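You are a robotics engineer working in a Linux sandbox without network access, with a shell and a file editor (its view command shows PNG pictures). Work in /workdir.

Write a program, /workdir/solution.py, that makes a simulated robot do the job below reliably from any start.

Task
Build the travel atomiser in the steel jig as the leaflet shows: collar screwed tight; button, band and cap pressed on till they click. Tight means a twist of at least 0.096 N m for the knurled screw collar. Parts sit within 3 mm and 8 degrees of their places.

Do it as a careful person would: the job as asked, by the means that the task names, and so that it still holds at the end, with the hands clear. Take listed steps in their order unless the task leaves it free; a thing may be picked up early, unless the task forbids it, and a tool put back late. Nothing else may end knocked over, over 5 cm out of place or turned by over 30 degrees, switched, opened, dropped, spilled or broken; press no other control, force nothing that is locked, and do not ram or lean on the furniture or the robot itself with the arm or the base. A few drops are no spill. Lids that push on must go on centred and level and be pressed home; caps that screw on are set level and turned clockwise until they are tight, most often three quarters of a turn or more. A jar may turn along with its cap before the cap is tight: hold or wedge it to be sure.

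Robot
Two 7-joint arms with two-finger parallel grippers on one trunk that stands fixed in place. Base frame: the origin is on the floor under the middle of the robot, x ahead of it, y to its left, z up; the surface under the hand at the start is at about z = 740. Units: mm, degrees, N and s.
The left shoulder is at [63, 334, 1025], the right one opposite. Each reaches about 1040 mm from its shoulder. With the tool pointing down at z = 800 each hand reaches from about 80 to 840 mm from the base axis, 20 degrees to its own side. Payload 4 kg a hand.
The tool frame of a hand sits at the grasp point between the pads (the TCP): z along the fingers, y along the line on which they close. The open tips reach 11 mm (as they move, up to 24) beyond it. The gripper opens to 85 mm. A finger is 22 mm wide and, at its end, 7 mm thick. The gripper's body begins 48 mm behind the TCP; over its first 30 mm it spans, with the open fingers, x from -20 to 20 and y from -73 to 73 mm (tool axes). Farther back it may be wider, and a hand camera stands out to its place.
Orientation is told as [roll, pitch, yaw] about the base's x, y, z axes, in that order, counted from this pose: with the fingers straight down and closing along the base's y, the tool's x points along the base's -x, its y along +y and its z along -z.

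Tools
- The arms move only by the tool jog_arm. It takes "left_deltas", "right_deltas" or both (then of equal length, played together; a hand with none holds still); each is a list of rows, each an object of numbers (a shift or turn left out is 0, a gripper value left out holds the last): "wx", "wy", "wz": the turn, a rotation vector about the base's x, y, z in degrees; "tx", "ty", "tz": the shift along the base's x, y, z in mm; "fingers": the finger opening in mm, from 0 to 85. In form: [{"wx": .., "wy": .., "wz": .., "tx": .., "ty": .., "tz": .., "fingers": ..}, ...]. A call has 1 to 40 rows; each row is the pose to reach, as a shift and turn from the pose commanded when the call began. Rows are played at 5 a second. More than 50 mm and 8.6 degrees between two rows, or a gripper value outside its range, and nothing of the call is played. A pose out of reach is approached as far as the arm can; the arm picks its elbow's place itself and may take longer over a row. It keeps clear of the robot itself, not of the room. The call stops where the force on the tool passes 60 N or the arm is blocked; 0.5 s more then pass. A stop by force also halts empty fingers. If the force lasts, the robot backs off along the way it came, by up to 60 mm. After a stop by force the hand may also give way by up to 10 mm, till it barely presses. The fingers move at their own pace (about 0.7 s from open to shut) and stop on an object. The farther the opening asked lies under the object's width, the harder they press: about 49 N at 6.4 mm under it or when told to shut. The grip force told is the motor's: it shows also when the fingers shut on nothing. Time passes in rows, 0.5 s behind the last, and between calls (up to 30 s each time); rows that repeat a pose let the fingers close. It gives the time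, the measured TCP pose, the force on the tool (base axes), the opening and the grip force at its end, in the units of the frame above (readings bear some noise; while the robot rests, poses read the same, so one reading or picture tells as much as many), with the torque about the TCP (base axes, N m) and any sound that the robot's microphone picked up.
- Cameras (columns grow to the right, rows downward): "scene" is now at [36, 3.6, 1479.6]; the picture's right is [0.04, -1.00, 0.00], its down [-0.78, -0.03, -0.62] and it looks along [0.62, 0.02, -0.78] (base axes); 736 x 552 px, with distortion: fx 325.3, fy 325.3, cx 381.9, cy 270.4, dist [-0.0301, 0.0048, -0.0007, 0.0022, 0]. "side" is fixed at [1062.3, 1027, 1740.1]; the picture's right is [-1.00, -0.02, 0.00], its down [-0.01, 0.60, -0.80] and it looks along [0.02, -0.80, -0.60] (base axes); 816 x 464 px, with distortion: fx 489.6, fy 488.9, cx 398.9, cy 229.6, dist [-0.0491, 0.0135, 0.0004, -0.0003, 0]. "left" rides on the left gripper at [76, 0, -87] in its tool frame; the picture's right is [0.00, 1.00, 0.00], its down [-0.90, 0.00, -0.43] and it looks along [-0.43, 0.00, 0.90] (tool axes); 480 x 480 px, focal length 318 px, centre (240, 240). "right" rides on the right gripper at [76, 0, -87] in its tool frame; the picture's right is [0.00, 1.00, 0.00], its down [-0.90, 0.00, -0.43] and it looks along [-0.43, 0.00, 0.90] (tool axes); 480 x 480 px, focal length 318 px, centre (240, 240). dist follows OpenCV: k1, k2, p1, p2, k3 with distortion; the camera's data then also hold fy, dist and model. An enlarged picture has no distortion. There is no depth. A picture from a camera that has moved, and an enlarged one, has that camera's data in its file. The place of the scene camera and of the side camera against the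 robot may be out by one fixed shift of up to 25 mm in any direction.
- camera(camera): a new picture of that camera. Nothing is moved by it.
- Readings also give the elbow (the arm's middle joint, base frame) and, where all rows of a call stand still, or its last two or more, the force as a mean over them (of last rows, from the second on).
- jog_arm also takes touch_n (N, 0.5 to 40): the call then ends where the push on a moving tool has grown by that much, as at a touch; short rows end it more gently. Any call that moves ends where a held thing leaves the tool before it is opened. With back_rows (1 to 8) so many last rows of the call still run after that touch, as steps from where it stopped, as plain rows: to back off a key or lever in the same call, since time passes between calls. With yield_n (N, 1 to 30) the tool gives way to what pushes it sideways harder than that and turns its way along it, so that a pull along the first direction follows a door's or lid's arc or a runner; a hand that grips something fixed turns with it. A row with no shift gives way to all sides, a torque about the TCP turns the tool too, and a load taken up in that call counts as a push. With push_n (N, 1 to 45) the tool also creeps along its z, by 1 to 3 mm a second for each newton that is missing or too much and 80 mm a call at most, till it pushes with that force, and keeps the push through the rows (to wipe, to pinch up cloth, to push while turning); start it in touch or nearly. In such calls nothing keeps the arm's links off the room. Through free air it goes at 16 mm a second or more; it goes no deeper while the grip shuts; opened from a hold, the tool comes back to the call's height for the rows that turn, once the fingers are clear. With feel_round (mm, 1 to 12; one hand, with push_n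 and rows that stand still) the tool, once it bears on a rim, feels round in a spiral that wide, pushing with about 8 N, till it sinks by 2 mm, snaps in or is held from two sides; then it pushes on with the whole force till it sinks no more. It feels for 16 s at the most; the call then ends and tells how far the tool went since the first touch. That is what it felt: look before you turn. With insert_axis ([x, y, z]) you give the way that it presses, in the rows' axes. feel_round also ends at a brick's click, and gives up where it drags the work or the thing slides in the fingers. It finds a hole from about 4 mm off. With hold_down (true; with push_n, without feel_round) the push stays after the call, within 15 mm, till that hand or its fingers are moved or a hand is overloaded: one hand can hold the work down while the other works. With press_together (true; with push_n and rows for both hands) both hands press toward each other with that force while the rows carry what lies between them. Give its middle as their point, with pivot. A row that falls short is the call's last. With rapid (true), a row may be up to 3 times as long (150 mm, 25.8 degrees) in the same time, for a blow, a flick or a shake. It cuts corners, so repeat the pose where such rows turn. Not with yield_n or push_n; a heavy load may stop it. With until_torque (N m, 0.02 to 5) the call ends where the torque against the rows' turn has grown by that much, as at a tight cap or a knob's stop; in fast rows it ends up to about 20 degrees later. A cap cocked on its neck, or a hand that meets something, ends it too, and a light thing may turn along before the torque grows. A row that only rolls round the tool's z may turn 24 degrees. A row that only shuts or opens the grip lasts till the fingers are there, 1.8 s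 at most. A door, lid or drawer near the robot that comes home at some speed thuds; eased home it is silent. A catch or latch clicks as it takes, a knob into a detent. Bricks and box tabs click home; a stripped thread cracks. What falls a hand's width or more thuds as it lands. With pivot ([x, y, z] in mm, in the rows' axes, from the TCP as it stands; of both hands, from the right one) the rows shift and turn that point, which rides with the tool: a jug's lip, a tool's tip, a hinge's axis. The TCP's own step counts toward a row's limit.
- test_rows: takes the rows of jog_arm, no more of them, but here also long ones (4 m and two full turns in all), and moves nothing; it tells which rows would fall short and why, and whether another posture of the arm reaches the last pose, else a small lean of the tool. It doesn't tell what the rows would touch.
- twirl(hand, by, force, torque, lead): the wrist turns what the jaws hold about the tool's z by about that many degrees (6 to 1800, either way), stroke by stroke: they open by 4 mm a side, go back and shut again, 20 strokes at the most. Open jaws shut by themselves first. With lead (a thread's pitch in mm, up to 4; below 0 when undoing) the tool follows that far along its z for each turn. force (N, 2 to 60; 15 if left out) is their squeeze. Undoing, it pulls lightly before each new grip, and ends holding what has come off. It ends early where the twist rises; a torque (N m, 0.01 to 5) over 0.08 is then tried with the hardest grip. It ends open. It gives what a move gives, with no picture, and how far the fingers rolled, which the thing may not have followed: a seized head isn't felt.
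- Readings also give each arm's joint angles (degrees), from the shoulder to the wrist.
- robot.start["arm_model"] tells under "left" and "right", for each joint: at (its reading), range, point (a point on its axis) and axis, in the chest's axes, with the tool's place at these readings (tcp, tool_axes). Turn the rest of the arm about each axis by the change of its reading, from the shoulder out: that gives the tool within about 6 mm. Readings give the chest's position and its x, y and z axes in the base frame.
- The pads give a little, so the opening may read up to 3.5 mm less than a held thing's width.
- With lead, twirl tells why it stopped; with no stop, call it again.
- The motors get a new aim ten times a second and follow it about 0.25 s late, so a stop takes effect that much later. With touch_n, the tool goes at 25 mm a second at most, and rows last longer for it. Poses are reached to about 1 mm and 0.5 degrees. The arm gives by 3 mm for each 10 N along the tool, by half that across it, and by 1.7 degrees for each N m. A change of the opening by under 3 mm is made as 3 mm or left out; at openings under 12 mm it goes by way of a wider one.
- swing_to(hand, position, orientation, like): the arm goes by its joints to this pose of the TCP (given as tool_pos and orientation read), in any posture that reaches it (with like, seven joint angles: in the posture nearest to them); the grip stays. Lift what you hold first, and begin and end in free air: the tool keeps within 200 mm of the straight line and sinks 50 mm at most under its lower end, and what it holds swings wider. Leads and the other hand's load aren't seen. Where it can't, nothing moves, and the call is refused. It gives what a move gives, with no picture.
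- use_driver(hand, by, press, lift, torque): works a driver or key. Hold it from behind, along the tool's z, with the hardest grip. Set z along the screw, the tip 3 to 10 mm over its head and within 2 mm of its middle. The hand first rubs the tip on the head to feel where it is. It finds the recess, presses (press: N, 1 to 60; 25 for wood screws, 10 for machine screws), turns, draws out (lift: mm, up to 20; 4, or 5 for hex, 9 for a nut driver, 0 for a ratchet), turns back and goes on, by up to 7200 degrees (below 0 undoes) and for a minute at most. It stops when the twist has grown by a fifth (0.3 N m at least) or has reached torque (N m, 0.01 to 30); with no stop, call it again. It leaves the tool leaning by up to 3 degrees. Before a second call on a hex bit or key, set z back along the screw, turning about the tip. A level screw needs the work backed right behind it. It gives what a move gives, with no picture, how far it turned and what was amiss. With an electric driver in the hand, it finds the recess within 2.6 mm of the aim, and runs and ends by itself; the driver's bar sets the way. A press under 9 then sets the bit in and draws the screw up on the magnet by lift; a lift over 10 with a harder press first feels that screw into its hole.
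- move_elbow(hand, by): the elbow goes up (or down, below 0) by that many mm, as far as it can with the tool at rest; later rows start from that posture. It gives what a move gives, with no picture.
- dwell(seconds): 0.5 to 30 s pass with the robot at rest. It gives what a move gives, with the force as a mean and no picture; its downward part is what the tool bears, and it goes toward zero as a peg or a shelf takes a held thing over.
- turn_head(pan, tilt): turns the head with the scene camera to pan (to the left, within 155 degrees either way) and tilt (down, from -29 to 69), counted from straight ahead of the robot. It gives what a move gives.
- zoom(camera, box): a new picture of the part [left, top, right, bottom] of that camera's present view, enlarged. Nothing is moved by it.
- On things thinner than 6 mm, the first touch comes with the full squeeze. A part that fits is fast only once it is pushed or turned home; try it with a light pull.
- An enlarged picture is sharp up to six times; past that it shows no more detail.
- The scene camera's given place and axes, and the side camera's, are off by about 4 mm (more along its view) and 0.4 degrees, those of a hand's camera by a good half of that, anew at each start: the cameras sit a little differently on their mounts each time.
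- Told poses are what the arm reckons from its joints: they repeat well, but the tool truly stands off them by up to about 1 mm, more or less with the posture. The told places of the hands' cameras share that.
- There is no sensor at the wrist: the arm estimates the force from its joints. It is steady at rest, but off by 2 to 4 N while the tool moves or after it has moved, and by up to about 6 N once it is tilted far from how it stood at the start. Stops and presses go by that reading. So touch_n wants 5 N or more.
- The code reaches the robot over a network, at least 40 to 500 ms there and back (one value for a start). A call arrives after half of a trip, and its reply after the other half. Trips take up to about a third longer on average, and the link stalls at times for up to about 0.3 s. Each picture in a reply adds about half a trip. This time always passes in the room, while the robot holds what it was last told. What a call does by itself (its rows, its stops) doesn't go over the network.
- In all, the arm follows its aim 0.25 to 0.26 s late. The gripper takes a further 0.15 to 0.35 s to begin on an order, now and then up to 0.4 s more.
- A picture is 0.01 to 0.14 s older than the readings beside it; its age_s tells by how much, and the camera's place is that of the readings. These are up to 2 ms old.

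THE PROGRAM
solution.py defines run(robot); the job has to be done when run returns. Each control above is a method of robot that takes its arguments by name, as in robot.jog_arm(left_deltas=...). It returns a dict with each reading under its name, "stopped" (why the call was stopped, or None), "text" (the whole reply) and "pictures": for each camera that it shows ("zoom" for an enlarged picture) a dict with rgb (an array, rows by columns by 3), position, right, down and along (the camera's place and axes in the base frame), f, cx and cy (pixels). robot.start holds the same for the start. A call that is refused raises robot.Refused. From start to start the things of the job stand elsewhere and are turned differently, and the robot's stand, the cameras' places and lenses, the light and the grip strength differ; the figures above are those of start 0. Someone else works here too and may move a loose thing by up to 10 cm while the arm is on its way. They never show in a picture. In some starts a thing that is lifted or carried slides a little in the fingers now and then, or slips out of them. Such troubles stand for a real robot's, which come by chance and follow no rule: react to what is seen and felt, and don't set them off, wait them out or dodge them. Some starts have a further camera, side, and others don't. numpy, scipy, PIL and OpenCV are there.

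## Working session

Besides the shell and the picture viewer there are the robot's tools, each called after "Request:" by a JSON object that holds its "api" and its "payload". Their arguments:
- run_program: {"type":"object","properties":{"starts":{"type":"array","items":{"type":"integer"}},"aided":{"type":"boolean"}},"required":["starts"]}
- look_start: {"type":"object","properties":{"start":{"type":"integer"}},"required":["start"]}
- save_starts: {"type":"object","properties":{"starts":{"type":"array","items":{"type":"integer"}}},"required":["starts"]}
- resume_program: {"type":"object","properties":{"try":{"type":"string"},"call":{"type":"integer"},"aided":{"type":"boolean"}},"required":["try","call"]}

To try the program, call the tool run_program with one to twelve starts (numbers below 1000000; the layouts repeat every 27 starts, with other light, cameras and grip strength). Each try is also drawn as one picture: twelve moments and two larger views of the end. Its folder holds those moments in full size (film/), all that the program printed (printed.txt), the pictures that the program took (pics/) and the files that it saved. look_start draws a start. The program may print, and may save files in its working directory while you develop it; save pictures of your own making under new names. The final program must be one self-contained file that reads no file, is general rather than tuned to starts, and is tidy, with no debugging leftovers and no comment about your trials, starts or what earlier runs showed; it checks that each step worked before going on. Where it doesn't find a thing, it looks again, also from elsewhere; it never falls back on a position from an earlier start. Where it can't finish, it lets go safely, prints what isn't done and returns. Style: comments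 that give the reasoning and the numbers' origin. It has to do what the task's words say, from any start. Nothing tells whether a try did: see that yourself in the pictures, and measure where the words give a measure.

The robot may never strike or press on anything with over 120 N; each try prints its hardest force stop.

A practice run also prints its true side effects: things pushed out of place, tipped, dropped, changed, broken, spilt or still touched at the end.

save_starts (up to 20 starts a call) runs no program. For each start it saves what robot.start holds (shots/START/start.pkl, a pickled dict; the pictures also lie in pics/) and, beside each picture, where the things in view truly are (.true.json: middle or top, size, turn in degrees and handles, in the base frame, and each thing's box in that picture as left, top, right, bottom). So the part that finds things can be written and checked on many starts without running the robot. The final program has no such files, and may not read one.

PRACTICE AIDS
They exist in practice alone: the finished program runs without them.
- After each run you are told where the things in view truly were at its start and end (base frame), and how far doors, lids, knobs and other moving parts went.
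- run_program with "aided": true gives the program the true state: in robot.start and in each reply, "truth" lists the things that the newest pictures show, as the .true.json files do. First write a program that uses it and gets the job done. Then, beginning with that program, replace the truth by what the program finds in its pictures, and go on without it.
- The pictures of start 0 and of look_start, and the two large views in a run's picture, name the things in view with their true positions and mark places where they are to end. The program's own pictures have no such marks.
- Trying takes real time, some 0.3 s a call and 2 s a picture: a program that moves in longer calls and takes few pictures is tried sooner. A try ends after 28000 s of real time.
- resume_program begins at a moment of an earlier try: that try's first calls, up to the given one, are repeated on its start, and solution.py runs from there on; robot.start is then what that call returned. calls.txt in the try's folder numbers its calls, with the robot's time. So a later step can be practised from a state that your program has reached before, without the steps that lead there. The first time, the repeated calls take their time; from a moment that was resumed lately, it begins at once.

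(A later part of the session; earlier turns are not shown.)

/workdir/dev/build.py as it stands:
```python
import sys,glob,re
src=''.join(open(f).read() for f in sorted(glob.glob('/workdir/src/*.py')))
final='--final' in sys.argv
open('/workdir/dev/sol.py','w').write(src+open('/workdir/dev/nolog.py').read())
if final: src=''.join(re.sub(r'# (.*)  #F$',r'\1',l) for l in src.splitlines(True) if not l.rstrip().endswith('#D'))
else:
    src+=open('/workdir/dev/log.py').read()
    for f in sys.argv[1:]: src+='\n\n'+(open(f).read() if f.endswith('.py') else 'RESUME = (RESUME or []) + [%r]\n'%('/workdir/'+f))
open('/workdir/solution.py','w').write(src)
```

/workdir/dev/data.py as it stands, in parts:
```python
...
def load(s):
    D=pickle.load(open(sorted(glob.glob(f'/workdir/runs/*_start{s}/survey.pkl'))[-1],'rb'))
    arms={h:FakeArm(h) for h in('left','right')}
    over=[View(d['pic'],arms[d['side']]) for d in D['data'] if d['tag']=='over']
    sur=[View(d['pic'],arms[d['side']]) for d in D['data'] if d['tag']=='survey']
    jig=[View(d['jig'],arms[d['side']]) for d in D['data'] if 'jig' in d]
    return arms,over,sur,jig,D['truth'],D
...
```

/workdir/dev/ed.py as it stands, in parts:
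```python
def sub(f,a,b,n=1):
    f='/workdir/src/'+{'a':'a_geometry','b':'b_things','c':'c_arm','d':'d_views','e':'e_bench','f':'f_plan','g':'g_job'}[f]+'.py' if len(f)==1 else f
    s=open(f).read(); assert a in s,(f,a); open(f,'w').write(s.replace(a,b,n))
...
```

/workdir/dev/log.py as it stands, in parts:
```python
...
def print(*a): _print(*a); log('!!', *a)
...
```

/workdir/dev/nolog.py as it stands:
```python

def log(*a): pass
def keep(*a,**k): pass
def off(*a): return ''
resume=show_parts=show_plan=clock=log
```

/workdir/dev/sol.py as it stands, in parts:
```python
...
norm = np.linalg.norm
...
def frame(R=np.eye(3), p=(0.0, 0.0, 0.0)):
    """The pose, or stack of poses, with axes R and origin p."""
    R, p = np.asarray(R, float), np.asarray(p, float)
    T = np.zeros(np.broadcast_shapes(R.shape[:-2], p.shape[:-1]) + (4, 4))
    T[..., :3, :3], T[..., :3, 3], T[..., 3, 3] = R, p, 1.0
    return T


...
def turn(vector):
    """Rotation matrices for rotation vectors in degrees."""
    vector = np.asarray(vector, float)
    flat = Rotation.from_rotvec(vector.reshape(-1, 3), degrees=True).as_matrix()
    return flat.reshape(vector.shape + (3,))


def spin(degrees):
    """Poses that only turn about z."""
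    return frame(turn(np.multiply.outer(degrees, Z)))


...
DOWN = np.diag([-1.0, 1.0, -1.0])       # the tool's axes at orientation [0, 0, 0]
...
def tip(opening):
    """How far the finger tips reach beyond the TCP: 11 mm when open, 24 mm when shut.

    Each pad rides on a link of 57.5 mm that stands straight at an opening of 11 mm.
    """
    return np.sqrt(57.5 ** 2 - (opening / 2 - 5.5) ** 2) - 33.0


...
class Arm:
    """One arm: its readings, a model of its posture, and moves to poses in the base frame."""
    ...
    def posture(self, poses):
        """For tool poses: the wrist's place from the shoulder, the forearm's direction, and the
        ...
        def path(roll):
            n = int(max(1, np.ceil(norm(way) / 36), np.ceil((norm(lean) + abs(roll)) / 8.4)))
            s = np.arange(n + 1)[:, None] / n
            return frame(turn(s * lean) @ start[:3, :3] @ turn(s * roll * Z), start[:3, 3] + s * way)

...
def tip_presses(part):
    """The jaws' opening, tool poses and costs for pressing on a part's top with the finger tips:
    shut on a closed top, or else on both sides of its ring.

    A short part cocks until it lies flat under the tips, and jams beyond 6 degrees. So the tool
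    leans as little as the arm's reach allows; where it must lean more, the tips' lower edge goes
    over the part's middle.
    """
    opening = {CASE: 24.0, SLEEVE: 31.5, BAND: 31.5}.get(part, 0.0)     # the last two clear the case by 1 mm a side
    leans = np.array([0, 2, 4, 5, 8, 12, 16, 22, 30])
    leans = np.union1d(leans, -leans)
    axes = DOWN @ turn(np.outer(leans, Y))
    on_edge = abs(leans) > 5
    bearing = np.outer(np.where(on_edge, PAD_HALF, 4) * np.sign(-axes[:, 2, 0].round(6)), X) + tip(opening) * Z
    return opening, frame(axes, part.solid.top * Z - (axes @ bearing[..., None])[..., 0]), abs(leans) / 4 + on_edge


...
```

```bash
cd /workdir; export OMP_NUM_THREADS=1 OPENBLAS_NUM_THREADS=1; python dev/build.py; python tmp/t5.py; cat > tmp/t6.py <<'E'
import pickle,sys,time,glob; sys.path.insert(0,'/workdir/dev')
from sol import *
np.set_printoptions(precision=1,suppress=True,linewidth=200)
s=pickle.load(open('/workdir/shots/0/start.pkl','rb'))
class R: start=s
arms=[Arm(R,k) for k in('left','right')]
print([a.shoulder for a in arms])
for x,y in [(735,-60),(735,90),(735,0)]:
  for arm in arms:
    out=[]
    for lean in (0,2,4,5,6,7,8):
      best=[]
      for up in (2,12):
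        axes=spin(np.arange(0,360,5))[:,:3,:3]@DOWN@turn(lean*Y)
        bearing=np.array([4*np.sign(-axes[0,2,0]),0,tip(0)])
        tools=frame(axes,np.array([x,y,752+114.2+14+up])-axes@bearing)
        best.append(norm(arm.posture(tools)[0],axis=1).min())
      out.append('%d: %.1f/%.1f'%(lean,*best))
    print(x,y,arm.side,out)
E
python tmp/t6.py; grep -h "jig" runs/028_start12/printed.txt | head -3; ls shots; ls runs | tail -20
```

```text
615 10 cas 0.0 p0 | via 0.0 p0 | nec 0.0 p0 | pum 0.4 p0 | col 0.0 p4 | but 0.0 p0 | but 0.1 p8 | sle 0.5 p0 | ban 0.3 p0 | cap 0.0 p0 0.1
685 -110 cas 0.0 p0 | via 0.0 p0 | nec 0.0 p0 | pum 0.4 p0 | col 0.0 p4 | but 0.0 p0 | but 0.1 p8 | sle 0.5 p0 | ban 0.3 p0 | cap 0.0 p0 0.1
685 -10 cas 0.8 p0 | via 1.1 p0 | nec 1.2 p0 | pum 0.5 p8 | col 0.0 p8 | but 1.5 p4 | but 0.1 p8 | sle 2.2 p4 | ban 1.9 p4 | cap 1.6 p5 0.1
685 40 cas 0.2 p0 | via 0.4 p0 | nec 0.4 p0 | pum 0.4 p4 | col 0.0 p4 | but 0.9 p0 | but 0.1 p8 | sle 1.4 p0 | ban 1.1 p0 | cap 1.0 p0 0.1
735 -60 cas 2.1 p5 | via 2.3 p5 | nec 2.4 p5 | pum 0.5 p12 | col 0.2 p16 | but 4.0 p8 | but 0.1 p12 | sle 4.7 p12 | ban 4.4 p12 | cap 4.1 p12 0.0
735 90 cas 1.6 p4 | via 1.7 p5 | nec 1.8 p5 | pum 0.5 p8 | col 0.1 p8 | but 2.3 p5 | but 0.1 p12 | sle 2.9 p5 | ban 2.6 p5 | cap 2.4 p5 0.0
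735 0 cas 4.6 p12 | via 4.5 p12 | nec 4.6 p12 | pum 0.5 p16 | col 0.2 p22 | but 5.0 p12 | but 0.1 p16 | sle 5.8 p16 | ban 5.5 p16 | cap 5.1 p16 0.0
785 0 cas 6.7 p22 | via 6.6 p22 | nec 6.6 p22 | pum 0.9 p30 | col 0.4 p22 | but 6.8 p22 | but 0.5 p22 | sle 7.8 p22 | ban 7.6 p22 | cap 6.9 p22 0.0
[array([  60.1,  330. , 1024.8]), array([  60.1, -330. , 1024.8])]
735 -60 left ['0: 802.6/805.0', '2: 795.1/797.6', '4: 783.7/786.2', '5: 778.0/780.5', '6: 772.2/774.8', '7: 766.5/769.0', '8: 760.7/763.2']
735 -60 right ['0: 751.6/754.2', '2: 744.2/746.8', '4: 732.8/735.5', '5: 727.1/729.8', '6: 721.4/724.1', '7: 715.7/718.4', '8: 709.9/712.6']
735 90 left ['0: 741.4/744.0', '2: 734.0/736.6', '4: 722.6/725.3', '5: 716.9/719.6', '6: 711.2/713.9', '7: 705.4/708.2', '8: 699.7/702.4']
735 90 right ['0: 817.6/820.0', '2: 810.1/812.5', '4: 798.7/801.2', '5: 793.0/795.4', '6: 787.2/789.7', '7: 781.5/783.9', '8: 775.7/778.2']
735 0 left ['0: 775.2/777.7', '2: 767.8/770.3', '4: 756.4/759.0', '5: 750.7/753.3', '6: 744.9/747.5', '7: 739.2/741.8', '8: 733.4/736.0']
735 0 right ['0: 775.2/777.7', '2: 767.8/770.3', '4: 756.4/759.0', '5: 750.7/753.3', '6: 744.9/747.5', '7: 739.2/741.8', '8: 733.4/736.0']
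0
1
10
11
12
13
14
15
16
17
18
19
2
20
21
22
23
24
25
26
27
28
29
3
4
5
6
7
8
9
026_start18
026_start2
026_start3
026_start7
027_start12
028_start12
029_start12
030_start12
031_start12
032_start12
033_start12
034_start12
035_start0
035_start1
035_start11
035_start2
035_start3
035_start8
036_start11
037_start11
```

```bash
cd /workdir; cat src/e_bench.py
```

```text
# ---------------------------------------------------------------------------------------------
# Finding the board, the leaflet and the parts
# ---------------------------------------------------------------------------------------------

TABLE = 740.0       # as told; the pictures have the last word


def scan(shape, poses, centres, shifts, views, slack, keep):
    """The best of the given poses round each centre, each under its best shift, and their support."""
    found, scores = [], []
    for centre in centres:
        drawn = shift(centre) @ poses
        score = sweep(shape, drawn, shifts, [view for view in views if view.shows(centre)], slack)
        best = np.argsort(-score.max(1))[:keep]
        found.append(shift(shifts[score[best].argmax(1)]) @ drawn[best])
        scores.append(score[best].max(1))
    order = np.argsort(-np.concatenate(scores))
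    return np.concatenate(found)[order], np.concatenate(scores)[order]


def find_board(views):
    """The board's pose, from the jig's square and the board's outline round it."""
    centres = grid(np.arange(360, 961, 80), np.arange(-400, 401, 80), [TABLE + BOARD_THICK])
    shifts = grid(np.arange(-40, 40, 5), np.arange(-40, 40, 5), [0])
    jigs, _ = scan(JIG_SKETCH, spin(np.arange(0, 90, 6)), centres, shifts, views, 5.0, keep=1)
    jigs, _ = climb(JIG_SKETCH, jigs[:4], views, [3, 3, 3, 0, 0, 2], (5.0, 4.0))
    boards = (jigs[:, None] @ spin([0, 90, 180, 270]) @ inv(JIG_ON_BOARD)).reshape(-1, 4, 4)
    boards, scores = climb(BOARD, boards, views, [3, 3, 3, 0, 0, 1.5], (7.0, 5.0))
    return boards[0], scores[0]


def find_pads(view):
    """Sets the camera's place on its hand by the open pads, and returns their edges if they show."""
    shifts = grid(np.arange(-7, 7.1, 1.0), np.arange(-7, 7.1, 1.0), np.arange(-10, 10.1, 1.5))
    tried = view.tool @ shift(shifts)
    pads, share, _ = fit(PADS, tried[support(PADS, tried, [view], 1.2).argmax()], [view], [5, 5, 5, 0, 0, 0], (0.8, 0.5, 0.3))
    if share < 0.7:
        return None
    seen = Sighting(view, PADS, pads, 0.3)
    view.arm.mount = inv(view.told) @ view.tool @ inv(pads) @ view.pose
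    return seen


def calibrate(board, views, pads):
    """Finds how each hand camera really sits on its mount, and returns the board's true pose.

    The board is first fitted in every picture alone. The mounts and the one board pose that
    explain all these edges, and those of the pads, are then solved for.
    """
    seen = []
    for view in views:
        alone, _ = climb(BOARD, board[None], [view], [2, 2, 2, 0.3, 0.3, 0.4], (5.0, 3.0, 1.5))
        alone, share, _ = fit(BOARD, alone[0], [view], [9, 9, 9, 1, 1, 1])
        if share > 0.4:
            seen.append(Sighting(view, BOARD, alone, 0.5))
    level = frame(turn(heading(board) * Z), (*board[:2, 3], TABLE + BOARD_THICK))

    def misses(x):
        for sighting, mount in zip(pads, x[6:].reshape(-1, 6)):
            sighting.view.arm.mount = frame(turn(mount[3:]), mount[:3])
        return np.concatenate([sighting.misses(nudged(level, x[:6], np.zeros(3))) for sighting in seen]
                              + [sighting.misses(sighting.view.tool) for sighting in pads])

    # A picture's edges share the arm's own error, about 0.4 mm, and count as four readings.
    # The pads' edges are free of it.
    weights = np.concatenate([4 * s.lengths * s.strengths / (s.lengths @ s.strengths) / error ** 2
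                              for group, error in ((seen, 0.4), (pads, 0.05)) for s in group])
    doubt = np.array([50, 50, 4, 0.05, 0.05, 5] + [3, 3, 5, 0.3, 0.3, 0.3] * len(pads))
    x = np.zeros(len(doubt))
    for slack in (20, 5, 2, 2):
        x = least_misses(misses, weights, doubt, x, slack)
    misses(x)
    return nudged(level, x[:6], np.zeros(3))


def find_leaflet(board, views):
    """The leaflet's pose: it stands on the table, near a long side of the board and facing it."""
    x, y, yaw, side = grid(np.arange(-280, -109, 8), np.arange(-200, 201, 10), np.arange(-24, 25, 2), [0, 180]).T
    tried = board @ spin(side) @ frame(turn(np.outer(yaw, Z)), np.stack([x, y, np.full_like(x, -BOARD_THICK)], 1))
    scores = np.concatenate([support(LEAFLET, chunk, views, 8.0) for chunk in np.array_split(tried, 20)])
    poses, scores = climb(LEAFLET, tried[np.argsort(-scores)[:20]], views, [5, 6, 0, 0, 0, 1], (8.0, 5.0, 3.0, 2.0))
    return poses[0], scores[0]


class Bench:
    """Where everything is, as far as it has been seen."""

    def __init__(self, board, leaflet):
        self.board, self.leaflet = board, leaflet
        self.loose = {}     # the poses of the parts that lie about
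        self.built = {}     # those of the parts in the jig, in the jig's frame
        self.mistaken = []  # parts and poses that a close look did not bear out

    @property
    def jig(self):
        return self.board @ JIG_ON_BOARD

    @property
    def stack_top(self):
        """The height of the unfinished atomiser over the jig's foot."""
        return max([JIG.top] + [at[2, 3] + part.solid.top for part, at in self.built.items()])

    def pose_of(self, part):
        return self.jig @ self.built[part] if part in self.built else self.loose.get(part)

    def upright(self, part):
        """The pose of a part in the jig, without the tilt that its play allows."""
        return self.jig @ shift(self.built[part][:3, 3]) @ spin(heading(self.built[part]) * part.solid.square)

    def forget(self, part):
        self.loose.pop(part, None)
        self.built.pop(part, None)

    def put_in(self, part, pose):
        """Records a part as in the jig, by that one of its like poses which is turned least there."""
        alike = inv(self.jig) @ pose @ part.twins
        self.built[part] = alike[np.trace(alike, axis1=1, axis2=2).argmax()]

    def on_guide(self, part, poses):
        """In which poses the part that is due sits upright on its guide, be it home there or not."""
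        if PARTS.index(part) != len(self.built) - (part in self.built):
            return np.zeros(len(poses), bool)
        at, (guide, guide_pose) = inv(self.jig) @ poses, self.guide_of(part)
        upright = abs(at[:, 2, 2]) if part.either_way_up else at[:, 2, 2]
        middle = place(at, part.solid.middle[None])[:, 0]
        foot = middle[:, 2] - part.solid.middle[2]
        rim = place(inv(self.jig) @ guide_pose, guide.top * Z)[2]
        return (upright > np.cos(np.radians(8))) & (norm(middle[:, :2], axis=1) < 5) & (part.seat - 8 < foot) & (foot < rim - 1.2)

    def note(self, part, pose):
        """Records where a part is."""
        self.forget(part)
        if self.on_guide(part, pose[None])[0]:
            self.put_in(part, pose)
        else:
            self.loose[part] = pose

    def guide_of(self, part):
        """The solid that the part must be centred on, and its pose."""
        return (part.guide.solid, self.jig @ self.built[part.guide]) if part.guide else (JIG, self.jig)

    def resting_pose(self, part, like):
        """The part on its guide and not yet pressed or screwed home, turned as nearly `like` a pose as fits."""
        at = self.guide_of(part)[1]
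        yaw = heading(like) + (wrap(heading(at) - heading(like), 90) if part.solid.square else 0)
        return frame(turn(yaw * Z), (*at[:2, 3], self.jig[2, 3] + part.seat + part.proud))

    def fixtures(self, but=None):
        """The jig, the posts and what is built. That is taken to stand on the jig's axis, since
        it has play, and yields to the hand within it."""
        return ([(JIG, self.jig)] + [(post, self.board @ at) for post, at, _ in POSTS.values()]
                + [(part.solid, self.jig @ shift(at[2, 3] * Z)) for part, at in self.built.items() if part is not but])

    def things(self, but=None):
        return self.fixtures(but) + [(part.solid, at) for part, at in self.loose.items() if part is not but]

    def ground(self, points):
        """The height of the table, the board or the jig under each point."""
        on_board = (abs(place(inv(self.board), points)[..., :2]) < BOARD_HALF).all(-1)
        on_jig = (abs(place(inv(self.jig), points)[..., :2]) < JIG.half).all(-1)
        return self.board[2, 3] + BOARD_THICK * (on_board - 1.0) + JIG.top * on_jig

    def to_leaflet(self, points):
        q = place(inv(self.leaflet), points)
        return np.maximum((q - LEAFLET_FOOT) @ LEAFLET_OUT,
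                          box_distance(q, (-LEAFLET_DEEP, -LEAFLET_HALF, -50), (0, LEAFLET_HALF, LEAFLET_HIGH)))

    def clearance(self, points, things, radii=0.0):
        """The gap between balls and the table, board, leaflet or given things; exact up to 40 mm."""
        q = place(inv(self.board), points)
        gap = np.min([q[..., 2] + BOARD_THICK, box_distance(q, (*-BOARD_HALF, -50), (*BOARD_HALF, 0)),
                      self.to_leaflet(points)], 0)
        for solid, at in things:
            offset = points - place(at, solid.middle)
            near = np.einsum("...i,...i", offset, offset) < (solid.radius + radii + 40) ** 2
            gap[near] = np.minimum(gap[near], solid.distance(place(inv(at), points[near])))
        return gap - radii

    def unrest(self, part, poses):
        """How far each pose floats over what could bear it, or is sunk into it."""
        gap = self.clearance(place(poses, part.sketch.hull), self.fixtures(but=part)).min(-1)
        return abs(gap) * ~self.on_guide(part, poses)

    def busy_places(self, views, known, colour):
        """Places on the ground, 40 mm apart, round which the pictures show edges of no known thing."""
        points = place(self.board, grid(np.arange(-315, 320, 10), np.arange(-475, 480, 10), [0]))
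        points[:, 2] = self.ground(points) + 12
        bodies = [place(at, solid.hull) for solid, at in known]
        bodies.append(place(self.leaflet, np.vstack([LEAFLET.points, LEAFLET.points * [1, 1, 0]])))
        rims = [place(self.board, CORNERS * [*BOARD_HALF, 0] - down * Z) for down in (0, BOARD_THICK)]
        busy, seen = np.zeros((2, len(points)))
        for view in views:
            unknown = view.free.astype(np.uint8)
            covers = [cv2.convexHull(view.pixel(body).astype(np.int32)) for body in bodies]
            for cover in covers:
                cv2.fillConvexPoly(unknown, cover, 0)
            shown = unknown[view.whole(view.pixel(points))]
            cv2.polylines(unknown, covers + [view.pixel(rim).astype(np.int32) for rim in rims], True, 0, 6)
            # The length of edge in a window of 36 mm, in window widths: even the button gives more than 1.
            window = int(36 * view.scale(self.board[:3, 3])) | 1
            edge = cv2.blur(view.edges.max(0) ** 2 * unknown * view.near(colour), (window, window)) * window
            busy += shown * np.minimum(edge[view.whole(view.pixel(points))], 0.6)
            seen += shown
        busy = (busy / np.maximum(seen, 2) > 0.4) & (self.to_leaflet(points) > 3)
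        cells = np.unique(np.floor(points[busy, :2] / 40), axis=0)
        return np.c_[(cells + 0.5) * 40, np.zeros(len(cells))]


@cache
def attitudes(part, level):
    """Poses of a part on the ground at the origin: the level ones, or all, about 14 degrees apart."""
    shape = part.sketch
    axes = np.vstack([[Z, -Z], turn(np.outer(np.arange(0, 360, 8), Z)) @ X]) if level else sphere(200)
    if part.either_way_up:
        axes = axes[axes @ [1e-3, 1e-4, 1] > 0]
    poses = []
    for axis in axes:
        side = unit(np.cross(Z, axis)) if abs(axis[2]) < 1 else Y
        rolls = np.arange(0, 90, 9 if level else 15) if shape.square and axis[2] != 0 else [0]
        poses += list(frame(np.stack([np.cross(side, axis), side, axis], 1)) @ spin(rolls))
    poses = np.array(poses)
    middles, lowest = place(poses, shape.middle[None])[:, 0], place(poses, shape.hull)[..., 2].min(1)
    return shift(-np.c_[middles[:, :2], lowest]) @ poses


def overlap(part, pose, other, other_pose):
    def pokes(a, A, b, B):
        return b.solid.encloses(place(inv(B) @ A, np.vstack([a.sketch.hull, a.solid.middle]))).any()

    return pokes(part, pose, other, other_pose) or pokes(other, other_pose, part, pose)


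def search(bench, part, places, views, level):
    """Some distinct poses round the given places in which the part may rest."""
    around = grid([-40, 0, 40], [-40, 0, 40], [0])
    centres = [p * [1, 1, 0] + z * Z for p in places for z in np.unique(bench.ground(p + around))]
    if len(bench.built) >= PARTS.index(part) and any(norm((p - bench.jig[:3, 3])[:2]) < 30 for p in places):
        centres += [place(bench.jig, z * Z) for z in np.arange(part.seat, bench.stack_top + 3, 4)]   # stuck half way
    if not centres:
        return []
    shifts = grid(np.arange(-20, 20, 3), np.arange(-20, 20, 3), [0])
    poses, _ = scan(part.sketch, attitudes(part, level), np.array(centres), shifts, views, 3.0, keep=3)
    poses = poses[bench.unrest(part, poses) < 6][:24]
    if not len(poses):
        return []

    def floating(poses):
        return 15 * np.maximum(bench.unrest(part, poses) - 1.5, 0) ** 2

    distinct = []
    for pose in climb(part.sketch, poses, views, [1.5, 1.5, 1.5, 4, 4, 4], (3.0, 2.0, 1.2), penalty=floating)[0]:
        if sum(overlap(part, pose, part, other) for other in distinct) < 2:
            distinct.append(pose)
    return distinct[:8]


def has_its_colour(part, pose, views):
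    """Whether the part's colour fills its outline, in a third of the pictures at least."""
    points = place(pose, 0.7 * part.sketch.hull + 0.3 * part.solid.middle)
    filled = [view.near(part.solid.colour, 0)[view.whole(view.pixel(points))].mean()
              for view in views if view.shows(points).any()]
    return bool(filled) and np.percentile(filled, 67) > 0.6


def share_out(options):
    """Gives each part one of its (share, pose) options, or none, so that no two are in one place.
    One good match counts for more than two poor ones."""
    drafts = [(0.0, {})]
    for part in sorted(options, key=lambda part: -max([share for share, _ in options[part]], default=0)):
        choices = []
        for share, pose in sorted(options[part], key=lambda option: -option[0]):
            if share > FAINT and not any(overlap(part, pose, part, better) for _, better in choices):
                choices.append((share, pose))
        drafts += [(worth + (share - FAINT) ** 2, {**chosen, part: (share, pose)})
                   for worth, chosen in drafts for share, pose in choices
                   if not any(overlap(part, pose, other, at) for other, (_, at) in chosen.items())]
        drafts = sorted(drafts, key=lambda draft: -draft[0])[:50]
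    return drafts[0][1]


# A part's true pose has 0.55 to 1 of its edges borne out. A chance match seldom has over 0.6, and
# the part itself in a wrong pose up to 0.75.
FAINT, PLAIN, SURE = 0.42, 0.64, 0.8


def find_parts(bench, views):
    """Finds the parts that are not in the jig. First come the places where they were or belong,
    then level poses all over the bench, and last, for those that are or come into doubt, all poses."""
    def likely(part, pose):
        middle = place(pose, part.solid.middle)
        return (has_its_colour(part, pose, views) and bench.unrest(part, pose[None])[0] < 5 and not any(
            part is wrong and norm(middle - place(at, part.solid.middle)) < 6 for wrong, at in bench.mistaken))

    def rated(part, poses, bonus=0.0):
        fits = [fit(part.solid, pose, views, [3, 3, 3, 6, 6, 6], others=bench.fixtures()) for pose in poses]
        return [(share + bonus, pose) for pose, share, _ in fits if likely(part, pose)]

    options, searched = {}, set()
    for part in PARTS[len(bench.built):]:
        expected = [bench.loose[part]] if part in bench.loose else []
        if part in POSTS:
            expected.append(bench.board @ POSTS[part][1] @ shift(POSTS[part][2] * Z))
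        options[part] = rated(part, expected, bonus=0.1)
    for level in (True, False, False):
        plain = {part: pose for part, (share, pose) in share_out(options).items() if share > PLAIN}
        known = bench.fixtures() + [(part.solid, pose) for part, pose in plain.items()]
        busy = cache(partial(bench.busy_places, views, known))
        for part in options:
            if part not in plain and (part, level) not in searched:
                searched.add((part, level))
                places = [*busy(part.solid.colour), *place(bench.jig, grid([-40, 0, 40], [-40, 0, 40], [0]))]
                options[part] += rated(part, search(bench, part, places, views, level))
    bench.loose = {part: pose for part, (_, pose) in share_out(options).items()}
    return options  #D
```

```bash
cd /workdir; cat dev/log.py; cat dev/ed.py; ls runs/028_start12 runs/035_start11 | head -70
```

```text
import os, time, traceback, pickle
np.set_printoptions(precision=1, suppress=True, linewidth=200)
_KEY = {'case': CASE, 'vial': VIAL, 'seal': SEAL, 'pump': PUMP, 'collar': COLLAR, 'button': BUTTON, 'sleeve': SLEEVE, 'band': BAND, 'cap': CAP}
_LOG = open('log.txt', 'w'); _S = {'n': 0, 'truth': {}, 'calls': 0, 't': 0, 't0': time.time(), 'views': []}
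_print = print
def log(*a): _print(*a, file=_LOG, flush=True)
def print(*a): _print(*a); log('!!', *a)
RESUME = None; LIMIT = 4200
def resume(job):
    if not RESUME: return False
    st = min((pickle.load(open(f, 'rb')) for f in RESUME), key=lambda st: sum(norm(a.pose - d['pose']) for a, d in zip(job.arms, st['arms']))); N = {p.name: p for p in PARTS}
    job.bench = b = Bench(st['board'], st['leaflet']); job.surveys = st['surveys']; _S['calls'] = st['calls']
    b.loose = {N[n]: T for n, T in st['loose'].items()}; b.built = {N[n]: T for n, T in st['built'].items()}; job.done = [N[n] for n in st['done']]
    for a, d in zip(job.arms, st['arms']): a.__dict__.update(d); a.part = N.get(a.part)
    return True
def clock(job):
    if job:
        b = job.bench
        pickle.dump(dict(board=b.board, leaflet=b.leaflet, surveys=job.surveys, calls=_S['calls'], loose={p.name: T for p, T in b.loose.items()}, built={p.name: T for p, T in b.built.items()}, done=[p.name for p in job.done],
                         arms=[{**{k: v for k, v in a.__dict__.items() if k != 'robot'}, 'part': a.part and a.part.name} for a in job.arms]), open('state_%d.pkl' % _S['calls'], 'wb'))
    return 'call %d t %.0f real %.0f cpu %.0f' % (_S['calls'], _S['t'], time.time() - _S['t0'], time.process_time())
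def off(part, pose=None):
    t = _S['truth'].get(part.name.split()[-1])
    if not t: return ''
    if pose is None: return 'TRUE %s %s tilt %s yaw %s' % (t['centre'][:2], t['foot_top_z'], t['tilt'], t['yaw'])
    return 'ERR %s tilt %s' % (place(pose, part.solid.middle) - t['centre'], t['tilt'])
def _overlay(v, items):
    im = v.rgb[:, :, ::-1].copy()
    for k, (shape, T) in enumerate(items):
        vis = shape.in_sight(place(inv(T), v.eye))
        for u in v.pixel(place(T, shape.points[vis])):
            if abs(u).max() < 5000: cv2.circle(im, tuple(np.round(u * 8).astype(int).tolist()), 6, [(255, 255, 0), (255, 0, 255), (0, 0, 255), (255, 0, 0)][k % 4], -1, cv2.LINE_AA, 3)
    return im
def keep(name, views, items):
    for v in views:
        _S['n'] += 1; tag = 'k%03d_%s' % (_S['n'], name.replace(' ', '_'))
        cv2.imwrite(tag + '.jpg', _overlay(v, items))
        _S['views'].append(dict(tag=tag, call=getattr(v, 'call', None), told=v.told, f=v.f, centre=v.centre, side=v.arm.side, mount=v.arm.mount, width=v.width, with_hand=v.with_hand,
                                png=cv2.imencode('.png', v.rgb)[1], poses=[T for _, T in items]))
def show_parts(bench, views):
    log('parts', ' | '.join('%s %s t%.0f %s' % (p.name, place(T, p.solid.middle).round(), angle(T[:3, 2], Z), off(p, T)) for p, T in bench.loose.items()), 'MISSING', [p.name for p in PARTS if p not in bench.loose and p not in bench.built])
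    keep('survey', views, bench.things())
def show_plan(part, plan, tag):
    log('   plan', tag, part.name, '%.1f' % plan.cost, *([] if plan.arm is None else [plan.arm.side, 'w %.0f pitch %.0f' % (plan.width, angle(plan.grasp[:3, 2], -Z)), plan.grasp[:3, 3]]))
class Spy:
    def __init__(s, r):
        s.r = r; s.start = dict(r.start); RESUME and s.start.setdefault('arm_model', pickle.load(open('/workdir/shots/0/start.pkl', 'rb'))['arm_model']); s.Refused = r.Refused; s.note(r.start)
    def note(s, rep, name=''):
        for t in rep.get('truth', []) or []: _S['truth'][t['name'].split()[-1]] = t
        _S['t'] = rep.get('t', _S['t'])
        known = ('t:', 'left_', 'right_', 'chest', 'head')
        extra = [l[:170] for l in rep['text'].split('\n') if not l.startswith(known) and 'joints allow' not in l and 'stops so far' not in l]
        if extra and (name in ('jog_arm', 'swing_to') or 'fall short' in rep['text']): log('      > %d' % _S['calls'], name, extra)
        return rep
    def __getattr__(s, n):
        f = getattr(s.r, n)
        def call(*a, **k):
            _S['calls'] += 1
            if time.time() - _S['t0'] > LIMIT: raise TimeoutError('dev limit')
            return s.note(f(*a, **k), n)
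        return call
_look = look
def look(arm, *a, **k):
    v = _look(arm, *a, **k); v.call = _S['calls']
    return v
_run = run
def run(robot):
    _S['t0'] = time.time()
    try: _run(Spy(robot))
    except Exception: log(traceback.format_exc()); _print('CRASH', traceback.format_exc()[-400:])
    log('end', clock(None)); pickle.dump(_S['views'], open('views.pkl', 'wb'))
def sub(f,a,b,n=1):
    f='/workdir/src/'+{'a':'a_geometry','b':'b_things','c':'c_arm','d':'d_views','e':'e_bench','f':'f_plan','g':'g_job'}[f]+'.py' if len(f)==1 else f
    s=open(f).read(); assert a in s,(f,a); open(f,'w').write(s.replace(a,b,n))
def between(f,a,b,new):
    f='/workdir/src/'+{'a':'a_geometry','b':'b_things','c':'c_arm','d':'d_views','e':'e_bench','f':'f_plan','g':'g_job'}[f]+'.py' if len(f)==1 else f
    s=open(f).read(); i=s.index(a); j=s.index(b,i) if b else len(s); open(f,'w').write(s[:i]+new+s[j:])
runs/028_start12:
calls.txt
film
film.png
k001_examine_collar.jpg
k002_examine_collar.jpg
k003_stack.jpg
k004_examine_collar.jpg
k005_examine_collar.jpg
k006_examine_button.jpg
k007_examine_button.jpg
k008_hover_button.jpg
k009_stack.jpg
k010_held_button.jpg
k011_held_button.jpg
k012_held_button.jpg
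k013_examine_button.jpg
k014_examine_button.jpg
k015_stack.jpg
k016_examine_button.jpg
k017_examine_button.jpg
k018_stack.jpg
k019_examine_button.jpg
k020_examine_button.jpg
k021_stack.jpg
k022_examine_button.jpg
k023_examine_button.jpg
k024_stack.jpg
k025_examine_button.jpg
k026_examine_button.jpg
k027_stack.jpg
k028_examine_button.jpg
k029_examine_button.jpg
k030_stack.jpg
k031_examine_button.jpg
k032_examine_button.jpg
k033_stack.jpg
k034_examine_button.jpg
k035_examine_button.jpg
k036_stack.jpg
k037_examine_button.jpg
k038_examine_button.jpg
k039_stack.jpg
k040_examine_button.jpg
k041_examine_button.jpg
k042_stack.jpg
k043_examine_button.jpg
k044_examine_button.jpg
k045_stack.jpg
log.txt
pics
printed.txt
solution.py
state_284.pkl
state_348.pkl
state_357.pkl
state_395.pkl
state_425.pkl
state_453.pkl
state_481.pkl
state_509.pkl
state_538.pkl
state_568.pkl
state_594.pkl
state_624.pkl
state_652.pkl
state_680.pkl
views.pkl

runs/035_start11:
```

```bash
cd /workdir; export OMP_NUM_THREADS=1 OPENBLAS_NUM_THREADS=1; python - <<'E'
import sys; sys.path.insert(0,'dev')
from ed import *
sub('f',"leans = np.array([0, 2, 4, 5, 8, 12, 16, 22, 30])","leans = np.array([0, 2, 4, 5, 5.5, 8, 12, 16, 22, 30])")
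sub('f',"on_edge = abs(leans) > 5\n","on_edge = abs(leans) > 6\n")
sub('f',"    return opening, frame(axes, part.solid.top * Z - (axes @ bearing[..., None])[..., 0]), abs(leans) / 4 + on_edge",
"    costs = abs(leans) / 4 + np.clip(abs(leans) - 5, 0, 1)\n    return opening, frame(axes, part.solid.top * Z - (axes @ bearing[..., None])[..., 0]), costs")
E
python dev/build.py runs/028_start12/state_395.pkl runs/035_start11/state_418.pkl; python tmp/t5.py | sed -n 5,6p
```

```text
735 -60 cas 2.1 p5 | via 2.3 p5 | nec 2.4 p5 | pum 0.5 p12 | col 0.2 p16 | but 3.5 p5 | but 0.1 p12 | sle 4.1 p5 | ban 3.8 p5 | cap 4.1 p12 0.0
735 90 cas 1.6 p4 | via 1.7 p5 | nec 1.8 p5 | pum 0.5 p8 | col 0.1 p8 | but 2.3 p5 | but 0.1 p12 | sle 2.9 p5 | ban 2.6 p5 | cap 2.4 p5 0.0
```

Request:
{"api": "resume_program", "payload": {"try": "035_start11", "call": 418, "aided": true}}

```text
start 11: the program ran to its end; ended at 1179 s after 207 calls; force stops 0; side effects: none; picture: runs/038_start11/film.png
truly, at the start (base frame, mm): square atomiser case middle [555.0, -89.0, 756.0], turned -133.0 degrees; square refill vial middle [657.0, 88.0, 792.0], turned 0.0 degrees; neck seal middle [765.0, -10.0, 764.0], turned 90.0 degrees; atomiser pump middle [660.0, 260.0, 795.0], turned 90.0 degrees; leather case sleeve middle [630.0, -112.0, 768.0], turned 95.0 degrees; knurled screw collar middle [604.0, 342.0, 749.0], turned 113.0 degrees; spray button middle [644.0, 319.0, 747.0], turned 75.0 degrees; copper trim band middle [737.0, -146.0, 752.0], turned -149.0 degrees; tall atomiser cap middle [597.0, 51.0, 769.0], turned 180.0 degrees; atomiser leaflet middle [426.0, 61.0, 873.0], turned 89.0 degrees; atomiser parts board middle [705.0, 90.0, 777.0], turned 90.0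 degrees; steel atomiser jig middle [735.0, 90.0, 764.0], turned 90.0 degrees
truly, at the end (base frame, mm): square atomiser case middle [736.0, 90.0, 791.0], turned 180.0 degrees; square refill vial middle [736.0, 90.0, 804.0], turned 91.0 degrees; atomiser pump middle [737.0, 90.0, 830.0], turned -16.0 degrees; leather case sleeve middle [736.0, 91.0, 796.0], turned 0.0 degrees; knurled screw collar middle [736.0, 90.0, 846.0], turned -18.0 degrees; spray button middle [737.0, 90.0, 871.0], turned 7.0 degrees; copper trim band middle [736.0, 90.0, 818.0], turned -90.0 degrees; tall atomiser cap middle [736.0, 90.0, 854.0], turned -88.0 degrees
The atomiser is built.
```

```bash
cd /workdir; cat dev/lg.sh; dev/lg.sh 038 11 '==|plan press|pressed|!!|heard|blocked' 60 200
```

```text
#!/bin/bash
# lg.sh run start [from-regex] [lines]
f=$(ls -d /workdir/runs/$1_start$2)/log.txt
grep -v "camera off" $f | sed -E "s/.hardest press of base[^N]*N.(, )?//" | sed -E "s/\"(left|right) joints allow[^\"]*\"(, )?//; s/np.float64\(([^)]*)\)/\1/g; s/\(.{4,5} hand\): the force on the tool changed.*/touch/" | grep -v "jog_arm \[\]" | grep -v "swing_to \[\]" | sed -n "/${3:-.}/,\$p" | head -${4:-400} | cut -c1-${5:-150} | tr -s ' '
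```

Request:
{"api": "resume_program", "payload": {"try": "028_start12", "call": 395, "aided": true}}

```text
start 12: the program ran to its end; ended at 1235 s after 256 calls; force stops 0; side effects: none; picture: runs/039_start12/film.png
truly, at the start (base frame, mm): square atomiser case middle [704.0, -180.0, 783.0], turned 11.0 degrees; square refill vial middle [556.0, 138.0, 763.0], turned -174.0 degrees; neck seal middle [765.0, -160.0, 764.0], turned 90.0 degrees; atomiser pump middle [660.0, 110.0, 795.0], turned 90.0 degrees; leather case sleeve middle [634.0, -31.0, 768.0], turned -139.0 degrees; knurled screw collar middle [716.0, -256.0, 761.0], turned 126.0 degrees; spray button middle [659.0, 176.0, 747.0], turned -49.0 degrees; copper trim band middle [625.0, -294.0, 752.0], turned 130.0 degrees; tall atomiser cap middle [610.0, -219.0, 769.0], turned -19.0 degrees; atomiser leaflet middle [437.0, -34.0, 873.0], turned 92.0 degrees; atomiser parts board middle [705.0, -60.0, 777.0], turned 90.0 degrees; steel atomiser jig middle [735.0, -60.0, 764.0], turned 90.0 degrees
truly, at the end (base frame, mm): square atomiser case middle [736.0, -59.0, 791.0], turned 0.0 degrees; square refill vial middle [736.0, -60.0, 804.0], turned 90.0 degrees; atomiser pump middle [736.0, -59.0, 830.0], turned 81.0 degrees; leather case sleeve middle [736.0, -59.0, 796.0], turned 180.0 degrees; knurled screw collar middle [736.0, -60.0, 846.0], turned 34.0 degrees; spray button middle [736.0, -59.0, 871.0], turned 50.0 degrees; copper trim band middle [736.0, -59.0, 818.0], turned 180.0 degrees; tall atomiser cap middle [736.0, -59.0, 854.0], turned 179.0 degrees
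At the band: the band is no longer where it was.
The atomiser is built.
```

```bash
cd /workdir; for r in 038_start11 039_start12; do echo $r; grep -E '^==|plan press|pressed|!!|heard|blocked' runs/$r/log.txt | cut -c1-170 | tr -s ' '; done
```

```text
038_start11
== button 0 call 418 t 809 real 0 cpu 1
 plan press button 2.3 left w 0 pitch 5 [ 1.8 -0.5 38.5]
 > 444 jog_arm ['heard: snap']
 pressed short 0.0 [-0.2 0.9 28.3] 1 TRUE [736.0, 90.0] [862.0, 878.0] tilt 6 yaw 6.0
== button 0 call 447 t 851 real 58 cpu 2
== sleeve 0 call 456 t 864 real 69 cpu 3
== sleeve 0 call 486 t 933 real 137 cpu 10
== band 0 call 495 t 948 real 150 cpu 11
== band 0 call 521 t 994 real 194 cpu 15
 plan press band 2.6 left w 32 pitch 5 [ 1.9 -0. 33. ]
 > 546 jog_arm ['heard: snap']
 pressed short 0.4 [-2.2 1.1 15.9] 2 TRUE [736.0, 90.0] [813.0, 823.0] tilt 2 yaw -90.0
== band 0 call 549 t 1044 real 245 cpu 16
== cap 0 call 557 t 1057 real 255 cpu 17
== cap 0 call 586 t 1116 real 313 cpu 22
 plan press cap 2.4 left w 0 pitch 5 [ 1.8 -0.5 87.1]
 > 611 jog_arm ['heard: snap']
 pressed short 0.5 [-1.9 0.4 14.4] 3 TRUE [736.0, 90.0] [823.0, 886.0] tilt 0 yaw -88.0
== cap 0 call 614 t 1160 real 357 cpu 23
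!! The atomiser is built.
039_start12
== button 0 call 395 t 789 real 0 cpu 1
 plan press button 3.5 right w 0 pitch 5 [ 1.6 0.4 38.5]
 > 420 jog_arm ['heard: snap']
 pressed short 0.3 [-1.7 -1.6 20.7] 1 TRUE [735.0, -59.0] [863.0, 878.0] tilt 6 yaw 43.0
== button 0 call 423 t 836 real 61 cpu 2
== sleeve 0 call 433 t 851 real 73 cpu 3
== sleeve 0 call 461 t 911 real 146 cpu 10
== band 0 call 471 t 928 real 160 cpu 11
!! At the band: the band is no longer where it was.
== band 1 call 486 t 957 real 186 cpu 14
== band 1 call 542 t 1054 real 288 cpu 27
 plan press band 3.8 right w 32 pitch 5 [ 1.7 -0. 33.1]
 > 568 jog_arm ['heard: snap']
 pressed short 0.6 [-1.3 0. 25.1] 2 TRUE [736.0, -58.0] [812.0, 823.0] tilt 2 yaw 179.0
== band 1 call 571 t 1095 real 349 cpu 29
== cap 0 call 580 t 1109 real 360 cpu 30
== cap 0 call 610 t 1172 real 444 cpu 34
 plan press cap 4.1 right w 0 pitch 12 [ 5.5 1.5 88.6]
 > 637 jog_arm ['heard: snap']
 pressed short -0.0 [-1.2 0.1 25.1] 3 TRUE [737.0, -59.0] [822.0, 886.0] tilt 0 yaw 179.0
== cap 0 call 640 t 1216 real 501 cpu 35
!! The atomiser is built.
```

```bash
cd /workdir; export OMP_NUM_THREADS=1 OPENBLAS_NUM_THREADS=1; sed -i 's/LIMIT = 4200/LIMIT = 7500/' dev/log.py; python dev/build.py
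```

```text
(no output)
```

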